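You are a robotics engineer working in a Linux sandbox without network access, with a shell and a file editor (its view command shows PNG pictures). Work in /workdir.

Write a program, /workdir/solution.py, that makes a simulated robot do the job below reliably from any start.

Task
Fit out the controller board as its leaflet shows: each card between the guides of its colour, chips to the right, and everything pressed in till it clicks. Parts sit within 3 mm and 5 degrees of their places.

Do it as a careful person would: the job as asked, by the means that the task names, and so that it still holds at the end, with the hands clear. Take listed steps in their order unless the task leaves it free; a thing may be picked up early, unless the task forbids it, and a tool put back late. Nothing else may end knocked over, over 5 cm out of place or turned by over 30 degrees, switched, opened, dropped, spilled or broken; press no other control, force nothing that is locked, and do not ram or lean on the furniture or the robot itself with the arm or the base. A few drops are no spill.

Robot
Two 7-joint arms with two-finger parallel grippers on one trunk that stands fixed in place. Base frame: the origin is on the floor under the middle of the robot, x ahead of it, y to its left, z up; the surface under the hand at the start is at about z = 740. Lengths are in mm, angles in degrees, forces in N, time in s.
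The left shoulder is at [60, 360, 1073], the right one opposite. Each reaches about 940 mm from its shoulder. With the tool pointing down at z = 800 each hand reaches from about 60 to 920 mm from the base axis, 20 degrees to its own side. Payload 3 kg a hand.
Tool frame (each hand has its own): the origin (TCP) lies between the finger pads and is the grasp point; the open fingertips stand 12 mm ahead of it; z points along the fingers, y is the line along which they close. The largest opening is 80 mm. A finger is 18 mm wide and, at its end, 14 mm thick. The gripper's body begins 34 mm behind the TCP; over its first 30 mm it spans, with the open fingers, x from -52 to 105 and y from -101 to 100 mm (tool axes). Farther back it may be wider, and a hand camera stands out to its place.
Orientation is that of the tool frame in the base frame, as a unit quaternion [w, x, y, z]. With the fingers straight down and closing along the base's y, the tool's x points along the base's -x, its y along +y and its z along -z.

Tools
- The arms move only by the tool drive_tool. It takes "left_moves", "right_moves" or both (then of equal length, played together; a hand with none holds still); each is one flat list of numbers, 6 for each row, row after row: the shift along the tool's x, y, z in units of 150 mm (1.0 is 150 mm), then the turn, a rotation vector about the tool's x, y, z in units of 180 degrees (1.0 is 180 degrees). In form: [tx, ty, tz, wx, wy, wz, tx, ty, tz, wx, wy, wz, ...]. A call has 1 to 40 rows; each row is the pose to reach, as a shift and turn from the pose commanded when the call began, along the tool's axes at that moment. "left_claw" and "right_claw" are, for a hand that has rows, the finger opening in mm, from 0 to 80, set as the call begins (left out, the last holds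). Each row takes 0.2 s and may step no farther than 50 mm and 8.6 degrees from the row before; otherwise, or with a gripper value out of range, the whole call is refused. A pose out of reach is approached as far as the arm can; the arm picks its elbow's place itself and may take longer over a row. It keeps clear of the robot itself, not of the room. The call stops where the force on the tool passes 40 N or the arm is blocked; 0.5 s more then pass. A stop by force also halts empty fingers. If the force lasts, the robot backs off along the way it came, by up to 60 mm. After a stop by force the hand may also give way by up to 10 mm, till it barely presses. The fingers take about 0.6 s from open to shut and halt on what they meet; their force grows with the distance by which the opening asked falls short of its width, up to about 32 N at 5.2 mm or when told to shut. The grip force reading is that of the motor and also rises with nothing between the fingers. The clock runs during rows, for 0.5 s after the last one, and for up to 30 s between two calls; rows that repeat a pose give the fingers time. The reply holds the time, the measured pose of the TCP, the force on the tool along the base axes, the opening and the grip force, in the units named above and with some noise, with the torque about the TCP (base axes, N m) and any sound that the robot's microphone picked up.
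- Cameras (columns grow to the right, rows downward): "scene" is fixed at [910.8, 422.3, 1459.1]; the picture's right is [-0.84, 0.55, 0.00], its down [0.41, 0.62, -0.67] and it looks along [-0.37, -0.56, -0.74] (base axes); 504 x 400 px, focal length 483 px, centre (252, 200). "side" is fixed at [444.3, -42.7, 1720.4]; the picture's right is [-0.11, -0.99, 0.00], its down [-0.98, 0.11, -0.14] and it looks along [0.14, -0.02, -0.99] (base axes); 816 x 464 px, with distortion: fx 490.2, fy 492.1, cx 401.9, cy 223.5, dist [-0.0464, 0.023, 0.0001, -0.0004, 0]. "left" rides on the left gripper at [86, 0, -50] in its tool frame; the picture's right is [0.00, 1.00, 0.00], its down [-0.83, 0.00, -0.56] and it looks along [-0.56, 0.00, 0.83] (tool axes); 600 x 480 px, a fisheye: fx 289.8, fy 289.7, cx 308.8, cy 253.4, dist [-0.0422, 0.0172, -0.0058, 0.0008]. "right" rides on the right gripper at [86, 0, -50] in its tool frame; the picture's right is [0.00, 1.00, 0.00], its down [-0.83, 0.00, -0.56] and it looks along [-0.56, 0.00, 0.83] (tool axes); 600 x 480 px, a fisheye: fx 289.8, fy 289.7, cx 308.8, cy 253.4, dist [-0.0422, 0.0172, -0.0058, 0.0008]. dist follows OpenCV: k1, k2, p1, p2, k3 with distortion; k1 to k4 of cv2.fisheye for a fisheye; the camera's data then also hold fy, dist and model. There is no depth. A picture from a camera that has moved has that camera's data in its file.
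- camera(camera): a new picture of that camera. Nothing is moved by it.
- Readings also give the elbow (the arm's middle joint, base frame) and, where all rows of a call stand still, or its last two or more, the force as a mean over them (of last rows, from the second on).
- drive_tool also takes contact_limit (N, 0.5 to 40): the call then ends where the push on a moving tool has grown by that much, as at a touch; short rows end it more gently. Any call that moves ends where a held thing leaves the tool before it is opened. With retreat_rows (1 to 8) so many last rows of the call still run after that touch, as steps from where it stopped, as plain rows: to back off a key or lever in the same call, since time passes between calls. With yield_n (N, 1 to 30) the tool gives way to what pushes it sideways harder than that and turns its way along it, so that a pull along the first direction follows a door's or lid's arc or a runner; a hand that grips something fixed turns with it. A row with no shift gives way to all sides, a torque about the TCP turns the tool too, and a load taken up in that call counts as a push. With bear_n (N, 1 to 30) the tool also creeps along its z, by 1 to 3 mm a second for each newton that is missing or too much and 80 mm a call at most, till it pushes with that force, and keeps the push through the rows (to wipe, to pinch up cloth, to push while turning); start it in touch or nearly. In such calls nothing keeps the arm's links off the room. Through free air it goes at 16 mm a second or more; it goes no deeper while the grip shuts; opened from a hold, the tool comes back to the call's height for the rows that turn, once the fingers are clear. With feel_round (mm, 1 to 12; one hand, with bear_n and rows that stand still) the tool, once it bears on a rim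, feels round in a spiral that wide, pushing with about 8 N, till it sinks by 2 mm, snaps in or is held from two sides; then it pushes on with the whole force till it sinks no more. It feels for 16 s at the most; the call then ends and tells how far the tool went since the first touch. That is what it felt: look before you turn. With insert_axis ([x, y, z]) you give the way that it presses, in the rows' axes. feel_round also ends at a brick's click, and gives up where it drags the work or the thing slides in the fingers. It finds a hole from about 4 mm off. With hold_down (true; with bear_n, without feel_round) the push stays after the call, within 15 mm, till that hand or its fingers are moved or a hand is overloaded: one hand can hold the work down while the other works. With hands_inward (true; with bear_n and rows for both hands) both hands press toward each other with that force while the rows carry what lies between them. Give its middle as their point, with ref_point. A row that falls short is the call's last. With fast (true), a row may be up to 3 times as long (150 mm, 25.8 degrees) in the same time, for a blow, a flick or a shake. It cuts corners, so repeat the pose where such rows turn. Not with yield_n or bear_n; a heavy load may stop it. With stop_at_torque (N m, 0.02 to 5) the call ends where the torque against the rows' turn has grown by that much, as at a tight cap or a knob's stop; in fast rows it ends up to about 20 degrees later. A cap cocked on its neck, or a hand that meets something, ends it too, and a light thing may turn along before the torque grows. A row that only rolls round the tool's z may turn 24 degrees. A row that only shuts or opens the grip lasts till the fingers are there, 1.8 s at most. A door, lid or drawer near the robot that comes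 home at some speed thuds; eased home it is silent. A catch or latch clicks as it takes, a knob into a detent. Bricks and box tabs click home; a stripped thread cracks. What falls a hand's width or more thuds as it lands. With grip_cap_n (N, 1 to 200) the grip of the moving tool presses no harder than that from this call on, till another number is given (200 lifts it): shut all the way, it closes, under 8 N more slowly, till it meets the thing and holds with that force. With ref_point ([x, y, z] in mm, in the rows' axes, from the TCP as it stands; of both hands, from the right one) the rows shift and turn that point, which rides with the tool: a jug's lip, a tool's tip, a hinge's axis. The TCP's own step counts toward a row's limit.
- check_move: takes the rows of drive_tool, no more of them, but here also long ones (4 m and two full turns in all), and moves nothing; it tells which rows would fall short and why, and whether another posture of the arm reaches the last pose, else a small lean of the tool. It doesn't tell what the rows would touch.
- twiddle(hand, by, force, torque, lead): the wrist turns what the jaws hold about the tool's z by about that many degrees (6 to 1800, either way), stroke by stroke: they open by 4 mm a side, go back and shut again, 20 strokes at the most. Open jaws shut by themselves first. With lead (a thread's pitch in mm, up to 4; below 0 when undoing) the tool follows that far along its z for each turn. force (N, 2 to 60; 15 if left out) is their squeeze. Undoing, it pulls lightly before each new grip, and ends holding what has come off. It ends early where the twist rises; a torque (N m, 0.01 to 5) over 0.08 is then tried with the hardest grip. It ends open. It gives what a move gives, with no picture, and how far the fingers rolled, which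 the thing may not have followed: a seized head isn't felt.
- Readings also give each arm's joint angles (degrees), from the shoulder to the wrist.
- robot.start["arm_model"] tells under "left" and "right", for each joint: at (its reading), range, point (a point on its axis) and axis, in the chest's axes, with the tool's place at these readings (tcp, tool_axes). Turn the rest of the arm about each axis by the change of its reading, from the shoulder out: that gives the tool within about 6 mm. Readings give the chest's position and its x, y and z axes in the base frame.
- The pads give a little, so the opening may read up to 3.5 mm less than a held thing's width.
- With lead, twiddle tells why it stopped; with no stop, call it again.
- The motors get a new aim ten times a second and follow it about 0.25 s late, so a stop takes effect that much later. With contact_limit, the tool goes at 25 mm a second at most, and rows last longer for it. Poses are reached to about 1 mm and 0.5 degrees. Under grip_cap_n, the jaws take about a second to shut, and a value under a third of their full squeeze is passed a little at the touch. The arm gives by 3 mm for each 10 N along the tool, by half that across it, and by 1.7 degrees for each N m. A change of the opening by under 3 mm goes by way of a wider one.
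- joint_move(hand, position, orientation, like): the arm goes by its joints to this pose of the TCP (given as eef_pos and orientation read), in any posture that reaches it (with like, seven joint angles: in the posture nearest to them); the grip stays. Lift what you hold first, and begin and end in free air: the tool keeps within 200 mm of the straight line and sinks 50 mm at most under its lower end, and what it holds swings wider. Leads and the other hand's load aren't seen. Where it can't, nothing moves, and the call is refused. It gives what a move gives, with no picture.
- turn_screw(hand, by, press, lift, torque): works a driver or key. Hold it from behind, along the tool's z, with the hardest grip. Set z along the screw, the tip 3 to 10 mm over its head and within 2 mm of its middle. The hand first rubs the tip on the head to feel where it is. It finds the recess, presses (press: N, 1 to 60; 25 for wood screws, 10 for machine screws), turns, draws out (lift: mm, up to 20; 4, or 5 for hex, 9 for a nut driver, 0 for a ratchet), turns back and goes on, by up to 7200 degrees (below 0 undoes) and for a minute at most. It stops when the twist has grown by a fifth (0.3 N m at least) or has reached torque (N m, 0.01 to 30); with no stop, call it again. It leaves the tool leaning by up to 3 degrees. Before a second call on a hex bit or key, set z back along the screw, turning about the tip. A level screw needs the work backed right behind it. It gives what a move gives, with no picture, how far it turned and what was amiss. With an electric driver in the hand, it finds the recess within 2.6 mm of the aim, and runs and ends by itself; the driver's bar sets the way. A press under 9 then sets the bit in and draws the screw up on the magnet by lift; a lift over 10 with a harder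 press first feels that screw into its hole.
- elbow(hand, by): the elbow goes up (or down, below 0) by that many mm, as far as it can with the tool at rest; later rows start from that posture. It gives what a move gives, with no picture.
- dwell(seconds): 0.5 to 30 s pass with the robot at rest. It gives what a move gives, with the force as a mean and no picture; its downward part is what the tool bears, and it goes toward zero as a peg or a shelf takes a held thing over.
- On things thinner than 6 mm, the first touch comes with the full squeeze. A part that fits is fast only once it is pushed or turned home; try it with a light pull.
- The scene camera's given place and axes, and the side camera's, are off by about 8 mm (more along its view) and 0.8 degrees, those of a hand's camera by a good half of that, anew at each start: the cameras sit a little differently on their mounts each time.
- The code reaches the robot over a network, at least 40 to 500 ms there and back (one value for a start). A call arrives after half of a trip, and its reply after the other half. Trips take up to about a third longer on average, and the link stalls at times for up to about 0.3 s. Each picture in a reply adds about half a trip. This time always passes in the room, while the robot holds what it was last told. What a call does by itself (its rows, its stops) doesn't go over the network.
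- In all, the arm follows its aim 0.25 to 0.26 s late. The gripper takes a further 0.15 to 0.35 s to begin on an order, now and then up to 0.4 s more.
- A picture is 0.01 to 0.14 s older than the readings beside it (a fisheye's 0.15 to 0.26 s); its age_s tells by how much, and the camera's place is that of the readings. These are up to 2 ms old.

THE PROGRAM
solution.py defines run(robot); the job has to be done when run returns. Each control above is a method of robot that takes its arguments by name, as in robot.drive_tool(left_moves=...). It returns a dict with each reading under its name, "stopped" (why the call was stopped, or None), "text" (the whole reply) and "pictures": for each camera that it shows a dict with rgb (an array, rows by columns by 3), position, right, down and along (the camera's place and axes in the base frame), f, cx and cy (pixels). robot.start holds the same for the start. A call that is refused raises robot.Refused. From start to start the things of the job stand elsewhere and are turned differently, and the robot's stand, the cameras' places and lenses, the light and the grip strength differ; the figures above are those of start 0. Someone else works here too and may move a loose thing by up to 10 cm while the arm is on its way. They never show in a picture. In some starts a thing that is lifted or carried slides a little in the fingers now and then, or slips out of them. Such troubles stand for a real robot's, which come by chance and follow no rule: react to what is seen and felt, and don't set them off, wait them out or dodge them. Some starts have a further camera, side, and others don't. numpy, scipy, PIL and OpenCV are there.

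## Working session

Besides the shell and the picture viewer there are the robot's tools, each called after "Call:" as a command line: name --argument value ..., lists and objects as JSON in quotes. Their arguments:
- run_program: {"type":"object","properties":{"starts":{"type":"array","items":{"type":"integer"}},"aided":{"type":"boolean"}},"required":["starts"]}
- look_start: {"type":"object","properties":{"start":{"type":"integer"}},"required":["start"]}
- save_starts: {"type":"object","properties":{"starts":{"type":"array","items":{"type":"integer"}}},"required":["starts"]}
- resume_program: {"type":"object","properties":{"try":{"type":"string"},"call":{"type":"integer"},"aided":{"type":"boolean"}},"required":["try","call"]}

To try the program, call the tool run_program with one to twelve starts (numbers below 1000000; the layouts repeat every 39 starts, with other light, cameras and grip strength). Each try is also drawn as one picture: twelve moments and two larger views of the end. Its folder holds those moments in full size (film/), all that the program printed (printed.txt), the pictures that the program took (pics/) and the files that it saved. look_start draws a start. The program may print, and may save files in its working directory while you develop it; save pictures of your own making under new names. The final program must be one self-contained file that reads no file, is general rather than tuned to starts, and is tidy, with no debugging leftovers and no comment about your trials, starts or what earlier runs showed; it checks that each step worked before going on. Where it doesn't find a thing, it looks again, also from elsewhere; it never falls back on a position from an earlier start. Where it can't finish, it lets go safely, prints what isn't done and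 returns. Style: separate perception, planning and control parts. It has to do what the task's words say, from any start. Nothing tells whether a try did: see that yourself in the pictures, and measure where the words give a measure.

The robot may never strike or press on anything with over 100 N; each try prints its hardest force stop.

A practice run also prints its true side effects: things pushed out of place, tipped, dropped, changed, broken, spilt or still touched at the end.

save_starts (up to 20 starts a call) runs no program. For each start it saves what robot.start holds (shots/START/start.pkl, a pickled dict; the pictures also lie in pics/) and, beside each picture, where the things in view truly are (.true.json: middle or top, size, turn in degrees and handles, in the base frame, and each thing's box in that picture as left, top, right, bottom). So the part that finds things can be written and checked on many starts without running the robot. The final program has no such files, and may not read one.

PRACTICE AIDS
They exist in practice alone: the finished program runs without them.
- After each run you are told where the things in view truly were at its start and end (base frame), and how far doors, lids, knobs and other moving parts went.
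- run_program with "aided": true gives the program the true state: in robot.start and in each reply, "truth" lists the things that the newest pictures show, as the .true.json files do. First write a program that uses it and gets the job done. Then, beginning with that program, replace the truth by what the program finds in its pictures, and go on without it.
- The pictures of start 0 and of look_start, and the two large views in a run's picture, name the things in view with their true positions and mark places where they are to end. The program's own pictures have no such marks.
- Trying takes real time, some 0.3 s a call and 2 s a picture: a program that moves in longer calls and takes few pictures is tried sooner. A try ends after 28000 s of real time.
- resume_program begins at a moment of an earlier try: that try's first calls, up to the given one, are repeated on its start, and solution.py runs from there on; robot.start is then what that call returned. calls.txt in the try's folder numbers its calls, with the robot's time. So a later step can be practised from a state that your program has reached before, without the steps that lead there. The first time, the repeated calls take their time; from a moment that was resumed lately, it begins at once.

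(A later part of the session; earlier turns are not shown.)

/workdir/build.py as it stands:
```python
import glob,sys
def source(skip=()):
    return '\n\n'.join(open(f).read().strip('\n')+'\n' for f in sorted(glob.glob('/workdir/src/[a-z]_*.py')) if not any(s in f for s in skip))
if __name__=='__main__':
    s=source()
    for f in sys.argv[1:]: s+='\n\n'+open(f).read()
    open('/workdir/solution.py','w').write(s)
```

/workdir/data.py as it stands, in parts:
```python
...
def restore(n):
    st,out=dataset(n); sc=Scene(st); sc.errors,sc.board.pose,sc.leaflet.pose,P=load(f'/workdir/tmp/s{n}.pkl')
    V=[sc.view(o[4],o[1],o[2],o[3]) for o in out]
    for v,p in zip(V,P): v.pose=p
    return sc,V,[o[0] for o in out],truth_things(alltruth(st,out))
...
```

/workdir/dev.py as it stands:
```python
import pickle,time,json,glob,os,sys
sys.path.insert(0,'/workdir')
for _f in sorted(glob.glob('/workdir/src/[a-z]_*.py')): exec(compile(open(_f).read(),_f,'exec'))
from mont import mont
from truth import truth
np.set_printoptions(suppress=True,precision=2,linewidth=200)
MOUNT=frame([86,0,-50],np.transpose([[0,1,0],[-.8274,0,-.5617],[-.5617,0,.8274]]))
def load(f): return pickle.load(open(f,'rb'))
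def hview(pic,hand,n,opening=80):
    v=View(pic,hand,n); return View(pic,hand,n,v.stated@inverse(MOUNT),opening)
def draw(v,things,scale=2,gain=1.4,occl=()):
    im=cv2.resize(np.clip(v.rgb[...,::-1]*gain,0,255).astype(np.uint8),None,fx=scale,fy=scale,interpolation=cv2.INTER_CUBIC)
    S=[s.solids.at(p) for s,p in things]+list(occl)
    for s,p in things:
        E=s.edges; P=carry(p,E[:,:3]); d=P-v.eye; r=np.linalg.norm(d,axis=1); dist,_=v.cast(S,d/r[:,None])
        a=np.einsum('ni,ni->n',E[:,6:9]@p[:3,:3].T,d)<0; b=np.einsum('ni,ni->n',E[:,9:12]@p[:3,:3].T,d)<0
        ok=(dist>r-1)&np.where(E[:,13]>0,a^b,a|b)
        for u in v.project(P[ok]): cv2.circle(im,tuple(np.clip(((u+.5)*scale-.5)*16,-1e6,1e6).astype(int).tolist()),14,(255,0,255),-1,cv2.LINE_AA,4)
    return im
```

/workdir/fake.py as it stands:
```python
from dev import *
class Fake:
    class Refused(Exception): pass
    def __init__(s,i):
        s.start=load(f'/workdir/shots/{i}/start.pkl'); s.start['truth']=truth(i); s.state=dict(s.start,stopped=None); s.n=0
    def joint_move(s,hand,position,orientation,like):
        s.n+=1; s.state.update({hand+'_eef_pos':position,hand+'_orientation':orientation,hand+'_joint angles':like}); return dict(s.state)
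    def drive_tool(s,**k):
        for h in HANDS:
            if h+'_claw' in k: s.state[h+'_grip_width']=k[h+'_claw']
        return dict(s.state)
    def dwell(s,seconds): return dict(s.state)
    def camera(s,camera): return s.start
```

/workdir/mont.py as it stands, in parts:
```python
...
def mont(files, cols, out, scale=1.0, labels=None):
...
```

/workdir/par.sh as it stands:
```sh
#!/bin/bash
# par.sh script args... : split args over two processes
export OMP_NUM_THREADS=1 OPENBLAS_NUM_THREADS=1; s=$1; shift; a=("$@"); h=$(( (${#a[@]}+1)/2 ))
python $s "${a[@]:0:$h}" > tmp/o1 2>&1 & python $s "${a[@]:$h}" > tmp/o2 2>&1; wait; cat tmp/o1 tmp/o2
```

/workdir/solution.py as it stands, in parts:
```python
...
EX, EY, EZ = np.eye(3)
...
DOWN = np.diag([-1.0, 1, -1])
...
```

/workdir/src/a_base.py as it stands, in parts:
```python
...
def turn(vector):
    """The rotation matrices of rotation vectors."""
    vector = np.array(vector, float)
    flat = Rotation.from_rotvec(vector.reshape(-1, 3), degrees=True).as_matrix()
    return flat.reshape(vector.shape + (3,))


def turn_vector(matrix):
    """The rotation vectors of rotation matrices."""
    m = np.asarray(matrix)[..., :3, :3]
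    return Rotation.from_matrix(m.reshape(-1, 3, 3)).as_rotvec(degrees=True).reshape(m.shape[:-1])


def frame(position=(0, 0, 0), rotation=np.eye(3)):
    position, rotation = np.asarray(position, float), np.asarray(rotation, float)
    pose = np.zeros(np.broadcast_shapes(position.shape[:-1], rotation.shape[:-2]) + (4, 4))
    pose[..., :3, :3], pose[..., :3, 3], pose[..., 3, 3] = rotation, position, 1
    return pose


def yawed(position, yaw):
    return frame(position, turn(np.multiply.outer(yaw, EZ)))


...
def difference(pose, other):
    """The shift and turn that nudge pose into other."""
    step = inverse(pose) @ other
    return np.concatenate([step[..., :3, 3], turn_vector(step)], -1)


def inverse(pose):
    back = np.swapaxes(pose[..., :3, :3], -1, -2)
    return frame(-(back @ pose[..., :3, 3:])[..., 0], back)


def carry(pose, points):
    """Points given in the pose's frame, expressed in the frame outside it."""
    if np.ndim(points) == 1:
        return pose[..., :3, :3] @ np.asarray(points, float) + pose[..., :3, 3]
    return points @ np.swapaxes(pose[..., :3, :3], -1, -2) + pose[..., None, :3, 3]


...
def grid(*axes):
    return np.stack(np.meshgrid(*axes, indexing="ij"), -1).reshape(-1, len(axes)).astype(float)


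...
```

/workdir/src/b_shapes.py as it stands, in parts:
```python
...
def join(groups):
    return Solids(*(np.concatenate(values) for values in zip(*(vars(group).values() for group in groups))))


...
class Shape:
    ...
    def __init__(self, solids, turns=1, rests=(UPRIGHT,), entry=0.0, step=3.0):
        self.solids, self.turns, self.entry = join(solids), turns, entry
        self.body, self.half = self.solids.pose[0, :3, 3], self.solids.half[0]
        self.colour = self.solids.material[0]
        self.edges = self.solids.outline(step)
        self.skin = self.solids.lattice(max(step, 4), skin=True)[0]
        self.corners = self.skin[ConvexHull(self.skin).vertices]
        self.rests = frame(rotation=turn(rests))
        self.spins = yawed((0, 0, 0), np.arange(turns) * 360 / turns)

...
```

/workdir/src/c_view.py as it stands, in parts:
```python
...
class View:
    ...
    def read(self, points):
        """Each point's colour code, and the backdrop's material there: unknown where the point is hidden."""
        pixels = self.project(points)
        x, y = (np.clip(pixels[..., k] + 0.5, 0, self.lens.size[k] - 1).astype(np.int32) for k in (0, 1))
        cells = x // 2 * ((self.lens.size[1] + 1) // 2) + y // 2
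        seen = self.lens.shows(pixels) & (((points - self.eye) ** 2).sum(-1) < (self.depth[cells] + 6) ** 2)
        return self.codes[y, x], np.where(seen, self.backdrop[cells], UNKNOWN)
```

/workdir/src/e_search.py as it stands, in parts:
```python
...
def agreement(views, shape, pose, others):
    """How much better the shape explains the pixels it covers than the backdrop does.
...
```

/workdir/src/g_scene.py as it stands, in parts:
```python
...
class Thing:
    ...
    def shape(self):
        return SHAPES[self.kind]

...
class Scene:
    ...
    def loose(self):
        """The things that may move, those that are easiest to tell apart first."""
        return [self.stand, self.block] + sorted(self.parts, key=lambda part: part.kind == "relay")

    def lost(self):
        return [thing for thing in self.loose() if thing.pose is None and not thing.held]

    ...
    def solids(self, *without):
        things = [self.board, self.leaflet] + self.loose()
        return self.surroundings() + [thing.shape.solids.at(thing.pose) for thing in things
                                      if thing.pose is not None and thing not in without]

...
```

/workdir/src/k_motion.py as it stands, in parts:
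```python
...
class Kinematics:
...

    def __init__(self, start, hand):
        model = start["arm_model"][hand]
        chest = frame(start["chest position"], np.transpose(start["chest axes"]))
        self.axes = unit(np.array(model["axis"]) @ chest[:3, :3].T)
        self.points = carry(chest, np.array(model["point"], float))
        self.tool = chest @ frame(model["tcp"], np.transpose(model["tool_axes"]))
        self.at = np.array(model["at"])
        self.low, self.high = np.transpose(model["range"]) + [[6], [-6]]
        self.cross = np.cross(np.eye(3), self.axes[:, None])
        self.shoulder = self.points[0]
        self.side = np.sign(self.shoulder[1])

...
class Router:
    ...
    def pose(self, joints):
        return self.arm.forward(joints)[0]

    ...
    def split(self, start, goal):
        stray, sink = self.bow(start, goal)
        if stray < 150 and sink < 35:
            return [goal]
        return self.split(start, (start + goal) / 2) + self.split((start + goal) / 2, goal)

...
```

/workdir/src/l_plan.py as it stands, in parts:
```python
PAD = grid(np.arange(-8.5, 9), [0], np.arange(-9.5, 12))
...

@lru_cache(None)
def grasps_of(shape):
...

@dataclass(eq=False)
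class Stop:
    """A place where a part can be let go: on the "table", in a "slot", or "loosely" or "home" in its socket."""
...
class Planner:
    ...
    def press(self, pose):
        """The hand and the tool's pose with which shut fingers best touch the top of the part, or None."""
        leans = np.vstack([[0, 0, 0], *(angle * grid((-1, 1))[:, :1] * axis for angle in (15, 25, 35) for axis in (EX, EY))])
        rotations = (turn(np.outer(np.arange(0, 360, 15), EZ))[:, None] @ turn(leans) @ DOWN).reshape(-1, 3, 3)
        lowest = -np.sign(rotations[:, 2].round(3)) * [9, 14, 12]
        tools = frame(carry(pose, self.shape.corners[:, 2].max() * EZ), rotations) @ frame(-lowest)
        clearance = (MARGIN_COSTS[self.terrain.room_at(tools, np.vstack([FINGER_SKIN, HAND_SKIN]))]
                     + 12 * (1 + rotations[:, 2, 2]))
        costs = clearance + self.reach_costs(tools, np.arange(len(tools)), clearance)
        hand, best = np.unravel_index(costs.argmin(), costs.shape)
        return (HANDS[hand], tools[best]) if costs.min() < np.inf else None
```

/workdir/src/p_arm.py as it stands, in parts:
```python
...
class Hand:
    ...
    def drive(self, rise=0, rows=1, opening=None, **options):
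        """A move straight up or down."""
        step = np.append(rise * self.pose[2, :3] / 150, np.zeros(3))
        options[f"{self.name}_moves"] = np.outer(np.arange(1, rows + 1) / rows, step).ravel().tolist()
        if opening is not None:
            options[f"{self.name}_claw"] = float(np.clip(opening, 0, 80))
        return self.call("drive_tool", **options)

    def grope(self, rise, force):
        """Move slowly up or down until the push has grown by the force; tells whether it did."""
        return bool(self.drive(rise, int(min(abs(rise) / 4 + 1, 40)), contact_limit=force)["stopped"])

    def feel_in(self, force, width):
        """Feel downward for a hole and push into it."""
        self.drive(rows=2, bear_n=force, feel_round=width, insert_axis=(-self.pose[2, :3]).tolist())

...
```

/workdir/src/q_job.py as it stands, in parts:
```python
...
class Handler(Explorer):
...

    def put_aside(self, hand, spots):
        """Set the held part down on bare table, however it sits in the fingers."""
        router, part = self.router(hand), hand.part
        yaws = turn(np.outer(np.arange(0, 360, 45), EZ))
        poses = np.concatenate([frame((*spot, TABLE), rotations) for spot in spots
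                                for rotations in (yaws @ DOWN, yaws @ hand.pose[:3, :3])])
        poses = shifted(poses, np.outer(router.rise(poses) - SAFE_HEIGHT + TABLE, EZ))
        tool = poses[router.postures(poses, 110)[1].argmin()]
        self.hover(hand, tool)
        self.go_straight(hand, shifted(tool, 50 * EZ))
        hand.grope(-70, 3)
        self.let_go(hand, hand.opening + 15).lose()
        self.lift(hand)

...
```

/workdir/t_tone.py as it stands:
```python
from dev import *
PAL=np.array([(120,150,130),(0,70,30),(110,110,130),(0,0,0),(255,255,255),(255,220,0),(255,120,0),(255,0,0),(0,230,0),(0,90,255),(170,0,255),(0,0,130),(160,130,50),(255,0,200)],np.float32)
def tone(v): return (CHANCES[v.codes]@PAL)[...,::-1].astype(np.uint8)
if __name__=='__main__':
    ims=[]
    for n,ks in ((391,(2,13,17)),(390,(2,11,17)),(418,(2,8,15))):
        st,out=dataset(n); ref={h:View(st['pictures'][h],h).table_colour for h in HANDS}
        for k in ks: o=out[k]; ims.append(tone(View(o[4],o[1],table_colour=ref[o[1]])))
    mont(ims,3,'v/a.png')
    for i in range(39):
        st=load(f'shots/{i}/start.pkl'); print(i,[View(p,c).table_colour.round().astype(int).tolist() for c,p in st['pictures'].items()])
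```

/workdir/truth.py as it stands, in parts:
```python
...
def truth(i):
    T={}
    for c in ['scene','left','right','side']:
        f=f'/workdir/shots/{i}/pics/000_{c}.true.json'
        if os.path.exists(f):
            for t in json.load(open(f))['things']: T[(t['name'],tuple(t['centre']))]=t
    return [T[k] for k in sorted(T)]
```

```bash
cd /workdir && python - <<'E'
s=open('src/l_plan.py').read()
a=s.index('@lru_cache(None)'); b=s.index('@dataclass(eq=False)\nclass Stop')
s=s[:a]+'''def pinches(shape):
    """The ways to close the fingers on a shape: a frame whose y is that way, the half sizes in it, and a cost."""
    sideways = yawed(shape.body, np.arange(0, max(360 // shape.turns, 90), 90))
    ways = [(way, np.abs(shape.half @ way[:3, :3]), abs(way[0, 1]) * max(shape.body[2] - 40, 0) / 12)
            for way in sideways]
    endways = frame(shape.height / 2 * EZ, np.transpose([[EY, EZ, EX], [-EY, -EZ, EX]], (0, 2, 1)))
    return ways + [(way, np.array([shape.half[1], shape.height / 2, shape.half[0]]), 2) for way in endways
                   if shape.height < 60]


@lru_cache(None)
def grasps_of(shape):
    """Ways to hold a shape, but for its symmetry: the tool's poses in its frame, and what each costs."""
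    poses, costs = [], []
    for (way, half, penalty), pitch in itertools.product(pinches(shape), range(-180, 180, 5)):
        endways, rotation = abs(way[2, 1]) > 0.5, turn(pitch * EY) @ DOWN
        if endways and not 0 <= pitch - 45 < 360 / shape.turns:
            continue
        pad, side = PAD @ rotation.T, -1 if rotation[0, 2] < 0 else 1
        across = np.append(side * (half[0] - 1.5 - (side * pad[:, 0]).max() - 2.5 * np.arange(-4, 10)), 0)
        places = grid(across, [0], np.arange(half[2] + 8, -half[2] - 9, -2.5))
        face, scale = ((3.5, 1, half[2]), 2.2) if shape.turns > 2 and not endways else (half, 1)
        touching = (np.abs(places[:, None] + pad) < face).all(-1)
        count = touching.sum(1) + 1e-6
        on_pad = touching @ PAD / count[:, None]
        off_centre = np.abs(places[:, 0] + on_pad @ rotation[0])
        shallow = (np.abs(places - 11 * rotation[:, 2]) > half).any(1)
        cost = (180 / scale / count - 0.6).clip(0) + 0.15 * off_centre + 0.04 * (np.abs(on_pad[:, 0]) + half[1])
        for k in np.flatnonzero((scale * count > 45) & (off_centre < 6) & (on_pad[:, 2] > 0.9) & shallow):
            tool = way @ frame(places[k], rotation)
            x, y, z = carry(inverse(tool), shape.skin).T
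            between = y[(np.abs(x) < 8) & (z < 10.5) & (z > -9)]
            if z.min() > -28 and np.abs(y[(np.abs(x) < 11) & (z < 14)]).max() < half[1] + 0.2 \\
                    and (not endways or (len(between) and np.ptp(between) > 2 * half[1] - 0.5)):
                poses.append(tool)
                costs.append(cost[k] + penalty)
    return np.array(poses), np.array(costs)


def width_at(shape, grips):
    """How wide the shape is between the fingers."""
    return 2 * np.append(shape.half[:2], shape.height / 2)[np.abs(grips[..., :3, 1]).argmax(-1)]


'''+s[b:]
s=s.replace('''        endways, rotation = abs(way[2, 1]) > 0.5, turn(pitch * EY) @ DOWN
        if endways and not 0 <= pitch - 45 < 360 / shape.turns:
''','''        endways, rotation = abs(way[2, 1]) > 0.5, turn(pitch * EY) @ DOWN
        if endways and abs(pitch - 90) > 15 and (shape.turns > 2 or pitch < 0):
''')
s=s.replace("self.shape.corners[:, 2].max() * EZ","self.shape.height * EZ")
s=s.replace('''        leans = np.vstack([[0, 0, 0], *(angle * grid((-1, 1))[:, :1] * axis for angle in (15, 25, 35) for axis in (EX, EY))])
''','''        leans = [0 * EX] + [angle * axis for angle in (-35, -25, -15, 15, 25, 35) for axis in (EX, EY)]
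''')
open('src/l_plan.py','w').write(s)
s=open('src/b_shapes.py').read()
s=s.replace('''        self.rests = frame(''','''        self.height = round(self.skin[:, 2].max())
        self.rests = frame(''')
open('src/b_shapes.py','w').write(s)
E
time ./par.sh t_plan.py 432 433 436 437 440 441 444 450 451 455 456 434 | sed 's/ \[[0-9]*s\]//g; s/| yellow.*| blue/| blue/; s/| red[^|]*//'
```

```text
432 [721.  -9.] [] 11.9
  white: l13+9/3>home0+14 z0 c6.8 | blue: r13+14/3>home0+6 z-2 c5.9 | relay: r28+14/5>home5+14 z-2 c4.8 | relay: r44+14/20>table20+14 z-22 c15.8 r28+14/45>home45+14 z3 c8.3 | memory: r17+14/5>home5+14 z-10 c4.4 | capacitor: r30+14/5>home5+14 z-10 c4.6 | fuse: r29+14/30>slot60+14 z-2 c19.4 r9+14/50>home50+9 z-2 c8.6 | fuse: r30+14/10>table10+14 z-15 c27.8 r29+14/30>slot60+14 z-4 c18.8 l9+14/40>home40+14 z3 c8.6 | orange: r21+14/5>home5+14 z-2 c4.8 | green: l14+14/15>home15+9 z3 c5.4
433 [719. -10.] [] 5.9
  white: l13+9/3>home0+14 z0 c6.8 | blue: r13+14/3>home0+6 z-2 c5.9 | relay: r28+14/5>home5+14 z6 c6.9 | relay: r28+14/5>home5+14 z6 c8.5 | memory: r17+14/5>home5+14 z-10 c4.4 | capacitor: r30+14/0>home0+14 z-10 c4.7 | fuse: r29+14/30>slot60+14 z-4 c19.9 l9+14/35>home35+9 z3 c9.1 | fuse: r29+14/30>slot60+14 z-4 c18.8 l9+14/35>home35+9 z3 c8.6 | orange: r21+14/10>home10+14 z-2 c5.0 | green: FAIL
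436 [720. -10.] [] 8.3
  white: l13+9/3>home0+14 z0 c6.8 | blue: r13+14/3>home0+6 z-2 c5.9 | relay: r28+14/0>home0+14 z0 c5.1 | relay: r28+14/5>home5+14 z0 c5.1 | memory: r17+14/5>home5+14 z-10 c4.4 | capacitor: r30+14/10>home10+14 z-7 c4.7 | fuse: r29+14/30>slot60+14 z-4 c19.5 r9+14/50>home50+9 z-2 c8.5 | fuse: r30+4/10>table10+14 z-15 c36.2 r29+14/30>slot60+14 z-4 c18.7 l9+14/40>home40+9 z3 c8.6 | orange: r21+14/5>home5+14 z-2 c4.8 | green: r14+14/15>home15+9 z3 c5.4
437 [769. -60.] [] 7.7
  white: l13+9/3>home0+14 z0 c6.8 | blue: r13+14/6>home5+6 z0 c6.1 | relay: r28+14/20>home20+14 z-4 c5.1 | relay: r28+14/10>home10+14 z-10 c4.7 | memory: r17+14/5>home5+14 z-10 c4.4 | capacitor: r30+14/5>home5+14 z-10 c4.6 | fuse: r29+14/12>loosely0+6 z6 c13.9 pressr15 | fuse: r29+14/0>table0+14 z-10 c24.1 r29+14/30>slot60+14 z-4 c18.8 r9+14/50>home50+9 z0 c8.8 | orange: r21+14/5>home5+14 z-2 c4.8 | green: r14+14/15>home15+9 z3 c5.4
440 [720.  -9.] [] 10.6
  white: l13+9/3>home0+14 z0 c6.8 | blue: r13+14/3>home0+6 z-2 c5.9 | relay: r28+14/5>home5+14 z-4 c5.2 | relay: l28+14/30>home30+14 z6 c9.8 | memory: r17+14/5>home5+14 z-10 c4.4 | capacitor: r30+14/0>home0+14 z-10 c4.7 | fuse: r29+14/0>table0+14 z-10 c24.5 r29+14/30>slot60+14 z-4 c19.0 r9+14/50>home50+9 z-2 c8.8 | fuse: r30+9/7>table0+14 z-15 c29.9 r29+14/30>slot60+14 z-4 c18.8 l9+14/40>home40+14 z3 c8.6 | orange: r14+14/0>home0+9 z0 c4.9 | green: r14+14/15>home15+9 z3 c5.4
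/workdir/t_plan.py:14: RuntimeWarning: invalid value encountered in arccos
  p=Planner(J.arms,sc.solids(part),part.shape).press(socket); txt+=' press'+(p[0][0]+'%d'%np.degrees(np.arccos(-p[1][2,2])) if p else 'NONE'); part.seated=True; part.pose=socket; continue
441 [720. -10.] [] 9.5
Traceback (most recent call last):
  File "/workdir/t_plan.py", line 14, in <module>
    p=Planner(J.arms,sc.solids(part),part.shape).press(socket); txt+=' press'+(p[0][0]+'%d'%np.degrees(np.arccos(-p[1][2,2])) if p else 'NONE'); part.seated=True; part.pose=socket; continue
                                                                                       ~~~~^~~~~~~~~~~~~~~~~~~~~~~~~~~~~~~~~~
ValueError: cannot convert float NaN to integer
444 [770. -59.] [] 11.6
  white: l13+9/3>home0+14 z0 c6.8 | blue: r13+14/6>home5+6 z0 c6.1 | relay: r28+14/15>home15+14 z-2 c6.0 | relay: r44+9/5>table5+14 z-22 c20.1 r28+14/45>home45+14 z6 c9.8 | memory: r17+14/5>home5+14 z-10 c4.4 | capacitor: r30+14/5>home5+14 z-10 c4.6 | fuse: r29+14/0>table0+14 z-10 c24.0 r29+14/30>slot60+14 z-4 c18.5 l9+14/40>home40+9 z3 c8.5 | fuse: l29+14/0>table0+14 z-7 c24.7 r29+14/30>slot60+14 z-4 c19.0 r9+14/45>home45+9 z6 c9.0 | orange: r21+14/5>home5+14 z-2 c4.8 | green: r14+14/15>home15+9 z3 c5.4
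/workdir/t_plan.py:14: RuntimeWarning: invalid value encountered in arccos
  p=Planner(J.arms,sc.solids(part),part.shape).press(socket); txt+=' press'+(p[0][0]+'%d'%np.degrees(np.arccos(-p[1][2,2])) if p else 'NONE'); part.seated=True; part.pose=socket; continue
450 [ 720. -110.] [] 5.8
Traceback (most recent call last):
  File "/workdir/t_plan.py", line 14, in <module>
    p=Planner(J.arms,sc.solids(part),part.shape).press(socket); txt+=' press'+(p[0][0]+'%d'%np.degrees(np.arccos(-p[1][2,2])) if p else 'NONE'); part.seated=True; part.pose=socket; continue
                                                                                       ~~~~^~~~~~~~~~~~~~~~~~~~~~~~~~~~~~~~~~
ValueError: cannot convert float NaN to integer
real	4m10.219s
user	5m41.218s
sys	0m2.794s
```

```bash
cd /workdir && sed -i 's/np.arccos(-p\[1\]\[2,2\])/np.arccos(min(1,-p[1][2,2]))/' t_plan.py && python - <<'E'
from data import *
for i in (4,27):
    print([(t['name'],t['centre'],t['yaw'],t.get('size')) for t in truth(i) if t['centre'][0]>800 and abs(t['centre'][1])<450])
sc,V,tags,TT=restore(433); print(sc.leaflet.pose[:3,3],turn_vector(sc.leaflet.pose))
vs=sorted(V,key=lambda v:np.linalg.norm(v.eye-[929,-228,760]))[:2]
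ims=[np.clip(v.rgb[...,::-1]*130,0,255).astype(np.uint8) for v in vs]
for i in (4,27):
    im=load(f'shots/{i}/start.pkl')['pictures']['scene']['rgb'][...,::-1].copy(); ims.append(im)
mont(ims,2,'v/a.png')
E
```

```text
[('green loop plug', [929.0, -228.0, 759.0], 12.0, [33.0, 14.0, 38.0])]
[('blade fuse', [843.0, -255.0, 744.0], -73.0, [9.0, 29.0, 30.0]), ('capacitor', [938.0, -310.0, 763.0], 17.0, [30.0, 30.0, 46.0]), ('orange loop plug', [860.0, -318.0, 759.0], 153.0, [21.0, 14.0, 38.0])]
[827.65  35.21 740.23] [-0.    0.   -2.26]
```

View /workdir/v/a.png

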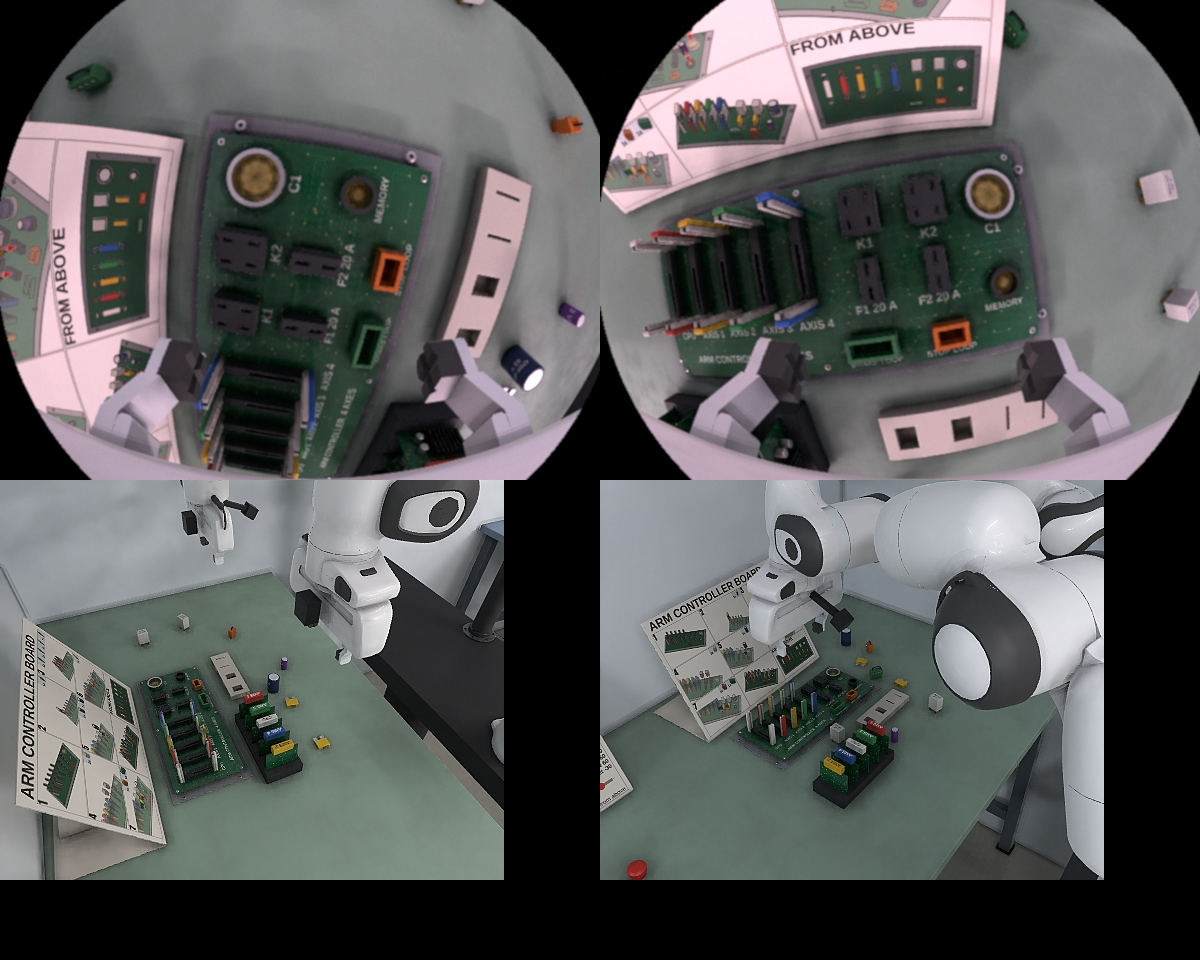

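```bash
cd /workdir && df -h . | tail -1; ls runs/013_start432 runs/013_start432/pics | head -20; cat runs/013_start432/pics/*right.json | head -c 700; cat > log.py <<'E'


import pickle, time, traceback
LOG, SNAP = [], []
def _fmt(v): return np.array2string(np.asarray(v, float), precision=1, suppress_small=True, separator=',').replace(' ', '')
def _log(*a): LOG.append(' '.join(map(str, a)))
_run = run
def run(robot):
    clock, job = [0], [None]
    def wrap(cls, name, after=None, before=None):
        old = getattr(cls, name)
        def new(self, *a, **k):
            b = before(self, *a, **k) if before else None
            r = old(self, *a, **k)
            if after: after(self, r, b, *a, **k)
            return r
        setattr(cls, name, new)
    calls = [0]
    def on_call(h, r, b, control, **k):
        clock[0] = r['t']; calls[0] += 1
        heard = re.findall(r'heard:[^\n]*', r['text']); went = re.findall(r'first touch: [^\n]*', r['text'])
        if control == 'drive_tool' or r['stopped'] or heard:
            kind = 'feel%g/%g' % (k['bear_n'], k['feel_round']) if 'bear_n' in k else 'grope%g' % k['contact_limit'] if 'contact_limit' in k else control[:5]
            _log(f"    #{calls[0]} {r['t']:.0f}s {h.name[0]} {kind} {_fmt(h.pose[:3,3])} F{_fmt(r[h.name+'_wrist_force'])} w{h.opening}", *went, *heard, (r['stopped'] or '').split(': ', 1)[-1][:50])
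    wrap(Hand, 'call', on_call)
    def on_view(e, v, b, hand):
        calls[0] += 1; job[0] = e; sc = e.scene; v.number = len(SNAP)
        SNAP.append(dict(hand=hand.name, tool=hand.pose, opening=hand.opening, errors=sc.errors, board=sc.board.pose, leaflet=sc.leaflet.pose, call=calls[0],
                         things=[dict(vars(t)) for t in sc.loose()], grip=hand.grip, kind=hand.part and hand.part.kind, pic=dict(hand.last)))
    def on_pic(h, p, b): h.last = dict(p, rgb=cv2.imencode('.jpg', p['rgb'], [cv2.IMWRITE_JPEG_QUALITY, 97, cv2.IMWRITE_JPEG_SAMPLING_FACTOR, cv2.IMWRITE_JPEG_SAMPLING_FACTOR_444])[1])
    wrap(Hand, 'picture', on_pic); wrap(Explorer, 'view', on_view)
    tilt = lambda P: round(np.degrees(np.arccos(min(1, -P[2, 2]))))
    wrap(Handler, 'pick', before=lambda s, part, t: _log(f'PICK #{calls[0]} {part.kind} {_fmt(part.place)} {t.hand} w{width_at(part.shape, t.grip):.0f} open{t.opening:.0f} tilt{tilt(part.pose @ t.grip)} cost{t.cost:.1f}'))
    wrap(Handler, 'place', before=lambda s, h, t: _log(f'  PLACE #{calls[0]} {t.stop.way} tool{_fmt((t.target @ h.grip)[:3, 3])} tilt{tilt(t.target @ h.grip)} rel{t.release:.0f}'))
    wrap(Handler, 'press', before=lambda s, p, n, t: _log(f'PRESS #{calls[0]} {p.kind} {n} {_fmt(t[:3, 3])} tilt{tilt(t)}'))
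    wrap(Handler, 'put_aside', before=lambda s, *a: _log('ASIDE'))
    wrap(Scene, 'track', lambda s, r, b, v, t: _log(f'    v{v.number} track {t.kind} {_fmt(carry(r[0], t.shape.body) - t.place)} {_fmt(difference(t.pose, r[0])[3:])} g{r[1]:.2f}'))
    wrap(Scene, 'grip_on', lambda s, r, b, v, sh, tool, g: _log(f'    v{v.number} inhand', r is not None and _fmt(difference(g, r)[[0, 2, 4]]), '' if r is None else 'g%.2f' % agreement([v], sh, tool @ inverse(r), s.solids())[0]))
    wrap(Scene, 'review', lambda s, r, b, v, t=None: r or _log(f'    v{v.number} LOST', [x.kind for x in s.lost()]))
    wrap(Scene, 'seek', lambda s, r, b, V, nearby=False: _log(f'SEEK v{V[0].number}-{V[-1].number}', [(t.kind, None if t.pose is None else _fmt(t.place) + ' up%.2f' % t.pose[2, 2]) for t in b] if len(b) < 15 else '', 'lost', [x.kind for x in s.lost()]), lambda s, *a, **k: s.lost())
    wrap(Scene, 'heights', lambda s, r, b, V: _log(f'HEIGHTS v{V[0].number}', _fmt(list(r.values()))))
    wrap(Job, 'shut_in', lambda s, r, b: _log('BOARD', _fmt(s.scene.board.pose[:2, 3]), 'early', r, 'errors', _fmt(s.scene.errors.ravel())))
    wrap(Setback, '__init__', lambda s, r, b, m: _log(f'!! #{calls[0]} {m}'))
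    t0 = time.process_time()
    try: _run(robot)
    except Exception:
        _log(traceback.format_exc()); print(traceback.format_exc()[-600:])
    finally:
        print(f'cpu {time.process_time() - t0:.0f} sim {clock[0]:.0f} calls {calls[0]}')
        open('log.txt', 'w').write('\n'.join(LOG) + '\n')
        pickle.dump((job[0].scene.table_colours if job[0] else None, SNAP), open('snap.pkl', 'wb'))
E
python build.py log.py && python -c "import solution"
```

```text
/dev/vda        252G  2.4G   79G   3% /
runs/013_start432:
calls.txt
data.pkl
film
film.png
pics
printed.txt
solution.py

runs/013_start432/pics:
000_left.json
000_left.png
000_right.json
000_right.png
000_scene.json
000_scene.png
000_side.json
000_side.png
004_left.json
004_left.png
{"position": [406.2, -258.2, 1161.6], "right": [0.0006, 1.0, 0.0007], "down": [0.8258, -0.0008, 0.5639], "along": [0.5639, 0.0002, -0.8258], "f": 289.8, "cx": 308.8, "cy": 253.4, "fy": 289.7, "dist": [-0.0422, 0.0172, -0.0058, 0.0008], "model": "fisheye", "age_s": 0.182}{"position": [438.2, -270.6, 1069.8], "right": [0.0025, 1.0, 0.0], "down": [0.9684, -0.0024, 0.2492], "along": [0.2492, -0.0007, -0.9685], "f": 289.8, "cx": 308.8, "cy": 253.4, "fy": 289.7, "dist": [-0.0422, 0.0172, -0.0058, 0.0008], "model": "fisheye", "age_s": 0.195}{"position": [644.5, -320.4, 1051.1], "right": [-0.0017, 1.0, 0.0006], "down": [0.9115, 0.0013, 0.4111], "along": [0.4111, 0.0012, -0.9116], "f": 289.8, "cx": 3
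```

Call:
run_program --starts '[0,434]'

```text
start 0: the program ran to its end; ended at 218 s after 149 calls; force stops 0; side effects: ctl waist is still touched; picture: runs/014_start0/film.png
truly, at the start (base frame, mm): white circuit card middle [558.0, 73.0, 787.0], turned -89.0 degrees; red circuit card middle [560.0, -1.0, 787.0], turned -89.0 degrees; yellow circuit card middle [556.0, 143.0, 787.0], turned -89.0 degrees; green circuit card middle [559.0, 35.0, 787.0], turned -89.0 degrees; blue circuit card middle [557.0, 107.0, 787.0], turned -89.0 degrees; relay middle [457.0, -83.0, 762.0], turned -4.0 degrees; blade fuse middle [749.0, -277.0, 744.0], turned 133.0 degrees; relay middle [438.0, 124.0, 762.0], turned 49.0 degrees; blade fuse middle [573.0, -301.0, 744.0], turned 40.0 degrees; green loop plug middle [649.0, -228.0, 759.0], turned -56.0 degrees; orange loop plug middle [659.0, -291.0, 759.0], turned -84.0 degrees; capacitor middle [403.0, -237.0, 763.0], turned 34.0 degrees; memory cell middle [483.0, -150.0, 757.0], turned 23.0 degrees; card stand middle [558.0, 75.0, 753.0], turned -89.0 degrees; parts block middle [575.0, -118.0, 747.0], turned -90.0 degrees
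truly, at the end (base frame, mm): white circuit card middle [738.0, 135.0, 797.0], turned -90.0 degrees; red circuit card middle [738.0, 185.0, 936.0], turned -91.0 degrees; yellow circuit card middle [556.0, 143.0, 787.0], turned -89.0 degrees; green circuit card middle [558.0, 35.0, 787.0], turned -89.0 degrees; blue circuit card middle [557.0, 107.0, 787.0], turned -89.0 degrees; relay middle [457.0, -83.0, 762.0], turned -4.0 degrees; blade fuse middle [749.0, -277.0, 744.0], turned 133.0 degrees; relay middle [438.0, 124.0, 762.0], turned 49.0 degrees; blade fuse middle [573.0, -301.0, 744.0], turned 40.0 degrees; green loop plug middle [649.0, -228.0, 759.0], turned -56.0 degrees; orange loop plug middle [659.0, -291.0, 759.0], turned -84.0 degrees; capacitor middle [403.0, -237.0, 763.0], turned 34.0 degrees; memory cell middle [483.0, -150.0, 757.0], turned 23.0 degrees; card stand middle [558.0, 75.0, 753.0], turned -89.0 degrees; controller leaflet middle [931.0, -19.0, 873.0], turned -88.0 degrees; parts block middle [575.0, -118.0, 747.0], turned -90.0 degrees
Trying again, as the left arm was stopped on its way.
Giving up, as too many tries failed.
While withdrawing, the left arm refused a move: it found no way there; nothing moved.
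Not done: red card, yellow card, green card, blue card, relay, relay, memory cell, capacitor, fuse, fuse, orange plug, green plug.
cpu 86 sim 217 calls 148

start 434: the program ran to its end; ended at 691 s after 286 calls; force stops 0; side effects: none; picture: runs/014_start434/film.png
truly, at the start (base frame, mm): white circuit card middle [575.0, 63.0, 787.0], turned -90.0 degrees; red circuit card middle [575.0, -10.0, 787.0], turned -90.0 degrees; yellow circuit card middle [575.0, 134.0, 787.0], turned -90.0 degrees; green circuit card middle [575.0, 26.0, 787.0], turned -90.0 degrees; blue circuit card middle [575.0, 98.0, 787.0], turned -90.0 degrees; relay middle [637.0, 275.0, 762.0], turned -71.0 degrees; blade fuse middle [667.0, -249.0, 747.0], turned 91.0 degrees; relay middle [466.0, -281.0, 762.0], turned -49.0 degrees; blade fuse middle [500.0, -183.0, 744.0], turned -85.0 degrees; green loop plug middle [635.0, -432.0, 759.0], turned 134.0 degrees; orange loop plug middle [455.0, -87.0, 759.0], turned 54.0 degrees; capacitor middle [787.0, -311.0, 763.0], turned 142.0 degrees; memory cell middle [589.0, -404.0, 757.0], turned 79.0 degrees; card stand middle [575.0, 65.0, 753.0], turned -90.0 degrees; parts block middle [575.0, -168.0, 747.0], turned -90.0 degrees
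truly, at the end (base frame, mm): white circuit card middle [738.0, 85.0, 797.0], turned -90.0 degrees; red circuit card middle [738.0, 47.0, 797.0], turned -90.0 degrees; yellow circuit card middle [738.0, 11.0, 797.0], turned -90.0 degrees; green circuit card middle [480.0, -15.0, 748.0], turned 80.0 degrees; blue circuit card middle [575.0, 97.0, 787.0], turned -90.0 degrees; relay middle [637.0, 275.0, 762.0], turned -71.0 degrees; blade fuse middle [667.0, -249.0, 747.0], turned 91.0 degrees; relay middle [466.0, -281.0, 762.0], turned -49.0 degrees; blade fuse middle [500.0, -183.0, 744.0], turned -85.0 degrees; green loop plug middle [635.0, -432.0, 759.0], turned 134.0 degrees; orange loop plug middle [455.0, -87.0, 759.0], turned 54.0 degrees; capacitor middle [787.0, -311.0, 763.0], turned 142.0 degrees; memory cell middle [589.0, -404.0, 757.0], turned 79.0 degrees; force sensor middle [585.0, 475.0, 752.0], turned -90.0 degrees; stop button middle [665.0, 470.0, 752.0], turned -90.0 degrees; parts block middle [575.0, -168.0, 747.0], turned -90.0 degrees
Trying again, as the green card did not go in.
Trying again, as the green card did not go in.
Trying again, as the green card is not in the fingers as it was.
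Trying again, as the green card did not go in.
Trying again, as the green card did not go in.
Trying again, as the green card did not go in.
Giving up, as too many tries failed.
Not done: green card, blue card, relay, relay, memory cell, capacitor, fuse, fuse, orange plug, green plug.
cpu 105 sim 691 calls 286
```

```bash
cd /workdir && cat runs/014_start0/log.txt | cut -c1-190 | head -50; echo; cut -c1-170 runs/014_start434/log.txt | head -110
```

```text
SEEK v0-13  lost []
BOARD [720.1,-9.1] early [] errors [0.6,-1.7,0.3,0.3,0.,-0.6,-5.4,-1.7,-2.1,-0.3,-0.1,0.1]
PICK #45 white card [557.7,71.8,821.4] left w13 open22 tilt3 cost6.8
    #46 87s l drive [681.9,54.3,860.2] F[0.4,-0.9,0.1] w21.8 
    v14 track white card [0.1,0.3,0.] [0.,-0.,-0.2] g0.91
    #51 95s l grope4 [557.5,71.7,829.4] F[-0.5,0.3,0.5] w21.8 
    #52 96s l drive [557.5,71.7,829.4] F[0.1,-1.,-0.7] w12.1 
  PLACE #54 home tool[737.7,135.9,839.5] tilt0 rel27
    v15 inhand [-0.,0.,0.3] g0.26
    v16 inhand [0.,-0.,0.3] g0.42
    #61 108s l grope3 [737.8,135.6,845.6] F[0.6,-0.2,-0.6] w12.1 the force on the tool changed by as much as was as
    #62 110s l feel22/3 [737.8,134.7,839.7] F[-0.2,-0.1,1.4] w12.0 first touch: [-0.1, -0.7, -0.8] heard: snap it sank and bears again, or is held from two sides
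    #63 111s l drive [737.7,134.6,839.7] F[-0.2,-0.5,-0.7] w26.9 
PICK #64 red card [559.5,-0.4,821.4] left w13 open22 tilt3 cost7.7
    #65 115s l drive [737.5,134.6,862.1] F[0.2,0.4,0.3] w22.1 
    v17 track red card [0.1,0.5,0.] [0.,-0.,-0.4] g0.71
    #70 121s l grope4 [560.,0.2,826.5] F[-0.7,0.3,-0.2] w22.1 
    #71 122s l drive [560.,0.1,826.6] F[-0.1,0.2,0.8] w12.6 
    #73 124s l joint [560.8,-0.9,926.6] F[-0.3,-0.3,0.5] w0.0 the held thing left the tool; the commanded pose i
!! #73 the left arm was stopped on its way
    #74 125s l drive [560.8,-0.9,926.2] F[0.1,0.2,0.] w0.0 
SEEK v18-21 [('red card', '[578.6,-51.,763.] up-0.36')] lost []
PICK #87 red card [578.6,-51.,763.] left w44 open58 tilt11 cost22.2
    #89 149s l drive [399.8,449.9,1040.1] F[0.3,-0.1,0.4] w58.1 
    v22 track red card [-0.2,0.2,0.] [-0.9,0.2,0.1] g0.88
    #94 156s l grope4 [579.7,-57.5,771.7] F[0.5,0.6,-0.5] w58.1 
    #95 158s l drive [579.7,-57.6,771.8] F[0.2,-0.5,-1.1] w43.2 
  PLACE #97 table tool[440.,266.6,760.4] tilt10 rel58
    v23 inhand [-4.6,11.6,60.6] g0.71
  PLACE #103 home tool[738.,99.9,841.5] tilt39 rel58
    v24 inhand [-13.9,-6.2,16.9] g0.72
  PLACE #106 home tool[738.,93.1,855.1] tilt22 rel58
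    v25 inhand [11.,3.8,-12.] g0.67
  PLACE #109 home tool[738.,101.8,847.4] tilt34 rel58
    v26 inhand [4.9,-5.1,-2.3] g0.74
  PLACE #112 home tool[738.,108.7,848.8] tilt37 rel58
    v27 inhand [-7.6,-15.9,9.3] g0.71
  PLACE #116 home tool[738.,112.1,866.2] tilt27 rel58
    v28 inhand [14.9,5.5,-12.4] g0.69
  PLACE #119 home tool[738.,122.8,854.4] tilt40 rel58
    v29 inhand [-10.8,-12.1,10.2] g0.71
  PLACE #122 home tool[738.,122.3,870.6] tilt30 rel58
    v30 inhand [18.7,6.9,-10.9] g0.66
  PLACE #125 home tool[738.,135.2,855.4] tilt41 rel58
    v31 inhand [-10.9,-13.6,6.6] g0.70
  PLACE #129 home tool[738.,135.8,872.8] tilt34 rel58
    v32 inhand [6.3,1.8,-4.] g0.70
  PLACE #132 home tool[737.9,139.9,867.8] tilt38 rel58
    v33 inhand [-5.,-7.1,4.3] g0.72
  PLACE #135 home tool[737.9,140.4,876.4] tilt34 rel58

SEEK v0-13  lost []
BOARD [719.8,-60.4] early [] errors [-0.6,-0.5,-6.6,-0.1,-0.1,-0.4,1.2,-3.4,-2.1,-0.4,-0.1,-0.]
PICK #45 white card [575.5,61.,821.3] left w13 open22 tilt3 cost6.8
    #46 93s l drive [685.1,4.2,860.] F[-0.7,0.5,0.2] w21.6 
    v14 track white card [-0.4,0.1,-0.] [0.,-0.,-0.1] g0.94
    #51 101s l grope4 [575.2,60.3,829.2] F[-1.,0.6,0.4] w21.6 
    #52 103s l drive [575.2,60.5,829.3] F[-0.2,0.5,-0.2] w12.0 
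  PLACE #54 home tool[738.,84.6,839.5] tilt0 rel27
    v15 inhand [-0.,0.,-0.3] g0.47
    v16 inhand [0.,0.,-0.3] g0.53
    #61 115s l grope3 [738.2,84.8,839.5] F[0.,-0.9,-1.8] w12.0 heard: snap the force on the tool changed by as much as was as
    #62 133s l feel22/3 [738.6,84.8,839.5] F[14.9,-7.,-4.6] w12.1 first touch: [0.2, 0.1, 0.0] 
    #63 134s l drive [738.5,84.7,839.3] F[-1.3,-0.4,0.9] w27.2 
PICK #64 red card [575.3,-10.7,821.4] left w13 open22 tilt3 cost7.7
    #65 138s l drive [738.9,84.5,862.2] F[0.1,-0.4,0.5] w22.0 
    v17 track red card [-0.3,-0.3,-0.] [0.,-0.,-0.3] g0.68
    #70 145s l grope4 [575.1,-11.2,826.6] F[0.3,0.1,-0.7] w22.0 
    #71 146s l drive [575.,-11.1,826.6] F[-1.2,0.3,-0.5] w12.4 
  PLACE #73 home tool[737.9,48.6,836.7] tilt0 rel19
    v18 inhand [0.1,0.,-0.4] g0.65
    v19 inhand [-0.1,-0.1,-0.4] g0.64
    #80 159s l grope3 [737.8,48.9,837.1] F[1.5,-0.9,-1.6] w12.4 heard: snap the force on the tool changed by as much as was as
    #81 176s l feel22/3 [738.,48.9,836.7] F[-0.6,-2.2,5.8] w12.5 first touch: [0.2, 0.0, -0.3] 
    #82 178s l drive [738.,48.9,836.7] F[0.5,0.2,0.7] w19.4 
PICK #83 yellow card [575.2,132.7,821.3] right w13 open22 tilt3 cost7.9
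    #85 186s r drive [400.,-389.9,1039.6] F[-0.5,-0.8,-0.9] w21.5 
    v20 track yellow card [-0.1,0.8,-0.] [0.,-0.,-0.5] g0.84
    #90 194s r grope4 [575.5,132.3,829.8] F[-1.,0.3,-0.7] w21.5 
    #91 196s r drive [575.5,132.5,829.8] F[0.4,0.9,0.6] w12.1 
  PLACE #93 home tool[738.2,12.6,840.] tilt0 rel19
    v21 inhand [0.1,0.,0.7] g0.67
    v22 inhand [13.2,-11.5,-9.4] g0.68
  PLACE #101 home tool[725.,12.6,851.6] tilt9 rel19
    v23 inhand [0.,0.,0.1] g0.13
    v24 inhand [0.1,0.1,-0.2] g0.48
    #108 215s r grope3 [725.2,12.9,888.1] F[0.2,-0.8,0.6] w12.0 the force on the tool changed by as much as was as
    #109 230s r feel22/3 [738.3,12.9,839.5] F[0.,0.1,1.3] w12.0 first touch: [11.0, 0.6, -35.3] heard: snap it sank and bears again, or is held from two sides
    #110 232s r drive [738.4,13.,839.2] F[-0.2,0.8,-1.] w19.2 
PICK #111 green card [575.3,25.,821.4] right w13 open27 tilt3 cost5.9
    #112 236s r drive [738.5,12.9,862.1] F[-0.5,0.2,-0.9] w27.1 
    v25 track green card [-1.,0.3,-0.] [0.,-0.,-0.2] g0.51
    #117 243s r grope4 [574.,25.4,826.7] F[-0.3,-0.4,-0.1] w27.1 
    #118 245s r drive [574.,25.4,826.8] F[0.2,0.1,-1.] w12.3 
  PLACE #120 home tool[737.5,-23.4,836.9] tilt0 rel19
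    v26 inhand [0.1,-0.,0.3] g0.54
    v27 inhand [9.9,1.1,-12.2] g0.67
  PLACE #127 home tool[727.5,-23.4,836.] tilt12 rel16
    v28 inhand [-0.,-0.,0.1] g0.26
    v29 inhand [0.,-0.,0.1] g0.50
    #134 264s r grope3 [727.5,-23.,874.5] F[0.1,-0.5,0.6] w12.3 the force on the tool changed by as much as was as
    #135 277s r feel22/3 [726.4,-28.7,872.3] F[0.4,-0.1,6.1] w12.4 first touch: [-0.5, -6.1, -1.8] 
    #136 278s r grope12 [726.1,-29.1,877.8] F[0.3,-0.3,-0.1] w12.3 
    v30 inhand [0.,0.,0.5] g0.43
    #141 284s r grope3 [727.6,-22.7,873.3] F[-0.8,-0.1,0.6] w12.3 the force on the tool changed by as much as was as
    #142 301s r feel22/4 [718.9,-21.4,866.7] F[-3.7,-3.4,12.9] w12.4 first touch: [-8.6, 1.2, -6.3] 
    #143 303s r grope12 [717.7,-21.2,875.3] F[0.7,-0.1,-0.9] w12.4 
    v31 inhand [0.,-0.,0.2] g0.24
    #147 308s r grope3 [727.3,-23.7,870.3] F[-1.,0.7,0.3] w12.4 the force on the tool changed by as much as was as
    #148 317s r feel22/6 [734.1,-28.6,836.9] F[0.5,-0.8,1.4] w12.3 first touch: [7.0, -5.5, -33.1] it sank and bears again, or is held from two sides
    #149 320s r grope12 [733.4,-28.3,882.2] F[-0.2,0.1,-1.2] w12.3 
!! #149 the green card did not go in
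  PLACE #150 home tool[727.4,-23.4,836.] tilt11 rel16
    v32 inhand [-0.2,-0.2,1.] g0.13
    v33 inhand [0.,-0.,0.2] g0.25
    #157 330s r grope3 [728.,-23.6,870.7] F[-0.5,0.,-0.1] w12.3 the force on the tool changed by as much as was as
    #158 347s r feel22/3 [727.,-20.4,869.6] F[-3.6,1.7,7.7] w12.3 first touch: [-0.7, 2.8, -0.9] 
    #159 348s r grope12 [728.9,-22.7,879.] F[-0.2,-0.1,-1.1] w12.3 
    v34 inhand [0.,-0.,0.3] g0.29
    #163 353s r grope3 [727.7,-23.1,870.3] F[-0.5,-0.7,0.5] w12.3 the force on the tool changed by as much as was as
    #164 370s r feel22/4 [726.7,-18.6,866.8] F[-9.,0.2,11.4] w12.3 first touch: [-0.5, 4.3, -3.1] 
    #165 372s r grope12 [728.3,-21.4,877.5] F[-0.4,0.5,-0.7] w12.3 
    v35 inhand [0.,-0.,0.2] g0.24
    #169 377s r grope3 [727.7,-23.4,869.1] F[-0.4,-0.3,0.5] w12.3 the force on the tool changed by as much as was as
    #170 394s r feel22/6 [729.2,-28.,869.] F[-0.1,-1.5,6.6] w12.3 first touch: [1.5, -4.8, 0.2] 
    #171 396s r grope12 [729.,-28.8,878.4] F[0.1,0.8,-0.4] w12.3 
!! #171 the green card did not go in
  PLACE #172 home tool[727.6,-23.4,836.3] tilt9 rel16
    v36 inhand False 
!! #175 the green card is not in the fingers as it was
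  PLACE #175 slot tool[564.9,23.7,826.2] tilt10 rel27
    v37 inhand [3.6,-5.7,11.8] g0.45
    v37 track stand [-0.4,0.4,-0.] [-0.,-0.,-0.1] g0.86
  PLACE #178 slot tool[560.,-12.1,831.2] tilt4 rel27
    v38 inhand [-7.7,-8.9,16.2] g0.46
    v38 track stand [-0.1,0.1,-0.] [-0.,-0.,-0.] g0.85
  PLACE #181 slot tool[567.9,-12.5,839.7] tilt19 rel27
    v39 inhand [-0.,0.,-0.] g0.27
    v39 track stand [-0.2,-0.2,-0.] [-0.,-0.,0.] g0.82
    v40 inhand [5.2,-16.,12.5] g0.44
  PLACE #189 slot tool[568.,-13.5,856.6] tilt32 rel27
    v41 inhand [-8.1,-12.8,19.8] g0.45
    v41 track stand [-0.5,-0.3,-0.] [-0.,-0.,-0.1] g0.79
  PLACE #192 slot tool[581.,-14.2,863.3] tilt51 rel27
    v42 inhand [27.3,35.1,-53.1] g0.74
  PLACE #195 home tool[700.5,-23.3,872.8] tilt2 rel27
    v43 inhand [0.,-0.,-0.1] g0.60
    v44 inhand [0.,-0.,-0.1] g0.59
    #203 439s r grope3 [699.9,-23.4,891.5] F[0.3,0.4,0.9] w12.3 the force on the tool changed by as much as was as
    #204 456s r feel22/3 [698.2,-24.6,891.] F[-0.1,-1.6,6.] w12.3 first touch: [-2.1, -1.2, -0.5] 
    #205 459s r grope12 [698.1,-23.9,916.5] F[-1.,-0.7,-0.3] w12.3 
    v45 inhand [0.1,0.,0.4] g0.63
    #209 464s r grope3 [700.9,-22.7,891.5] F[-0.8,-1.4,-0.8] w12.3 the force on the tool changed by as much as was as
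    #210 475s r feel22/4 [702.5,-16.6,861.1] F[0.7,-1.4,1.1] w12.3 first touch: [1.6, 6.2, -30.4] it sank and bears again, or is held from two sides
    #211 478s r grope12 [702.5,-16.7,919.1] F[-0.9,-0.6,-0.4] w12.3 
    v46 inhand [0.,0.,-0.2] g0.63
    #216 485s r grope3 [700.5,-23.3,891.3] F[-0.2,0.9,0.2] w12.3 the force on the tool changed by as much as was as
    #217 498s r feel22/6 [701.9,-28.9,835.3] F[0.,-1.1,0.7] w12.3 first touch: [1.3, -5.9, -55.7] it sank and bears again, or is held from two sides
    #218 503s r grope12 [701.7,-29.1,919.6] F[-0.2,0.,0.2] w12.3 
!! #218 the green card did not go in
  PLACE #219 home tool[700.4,-23.3,872.8] tilt2 rel27
```

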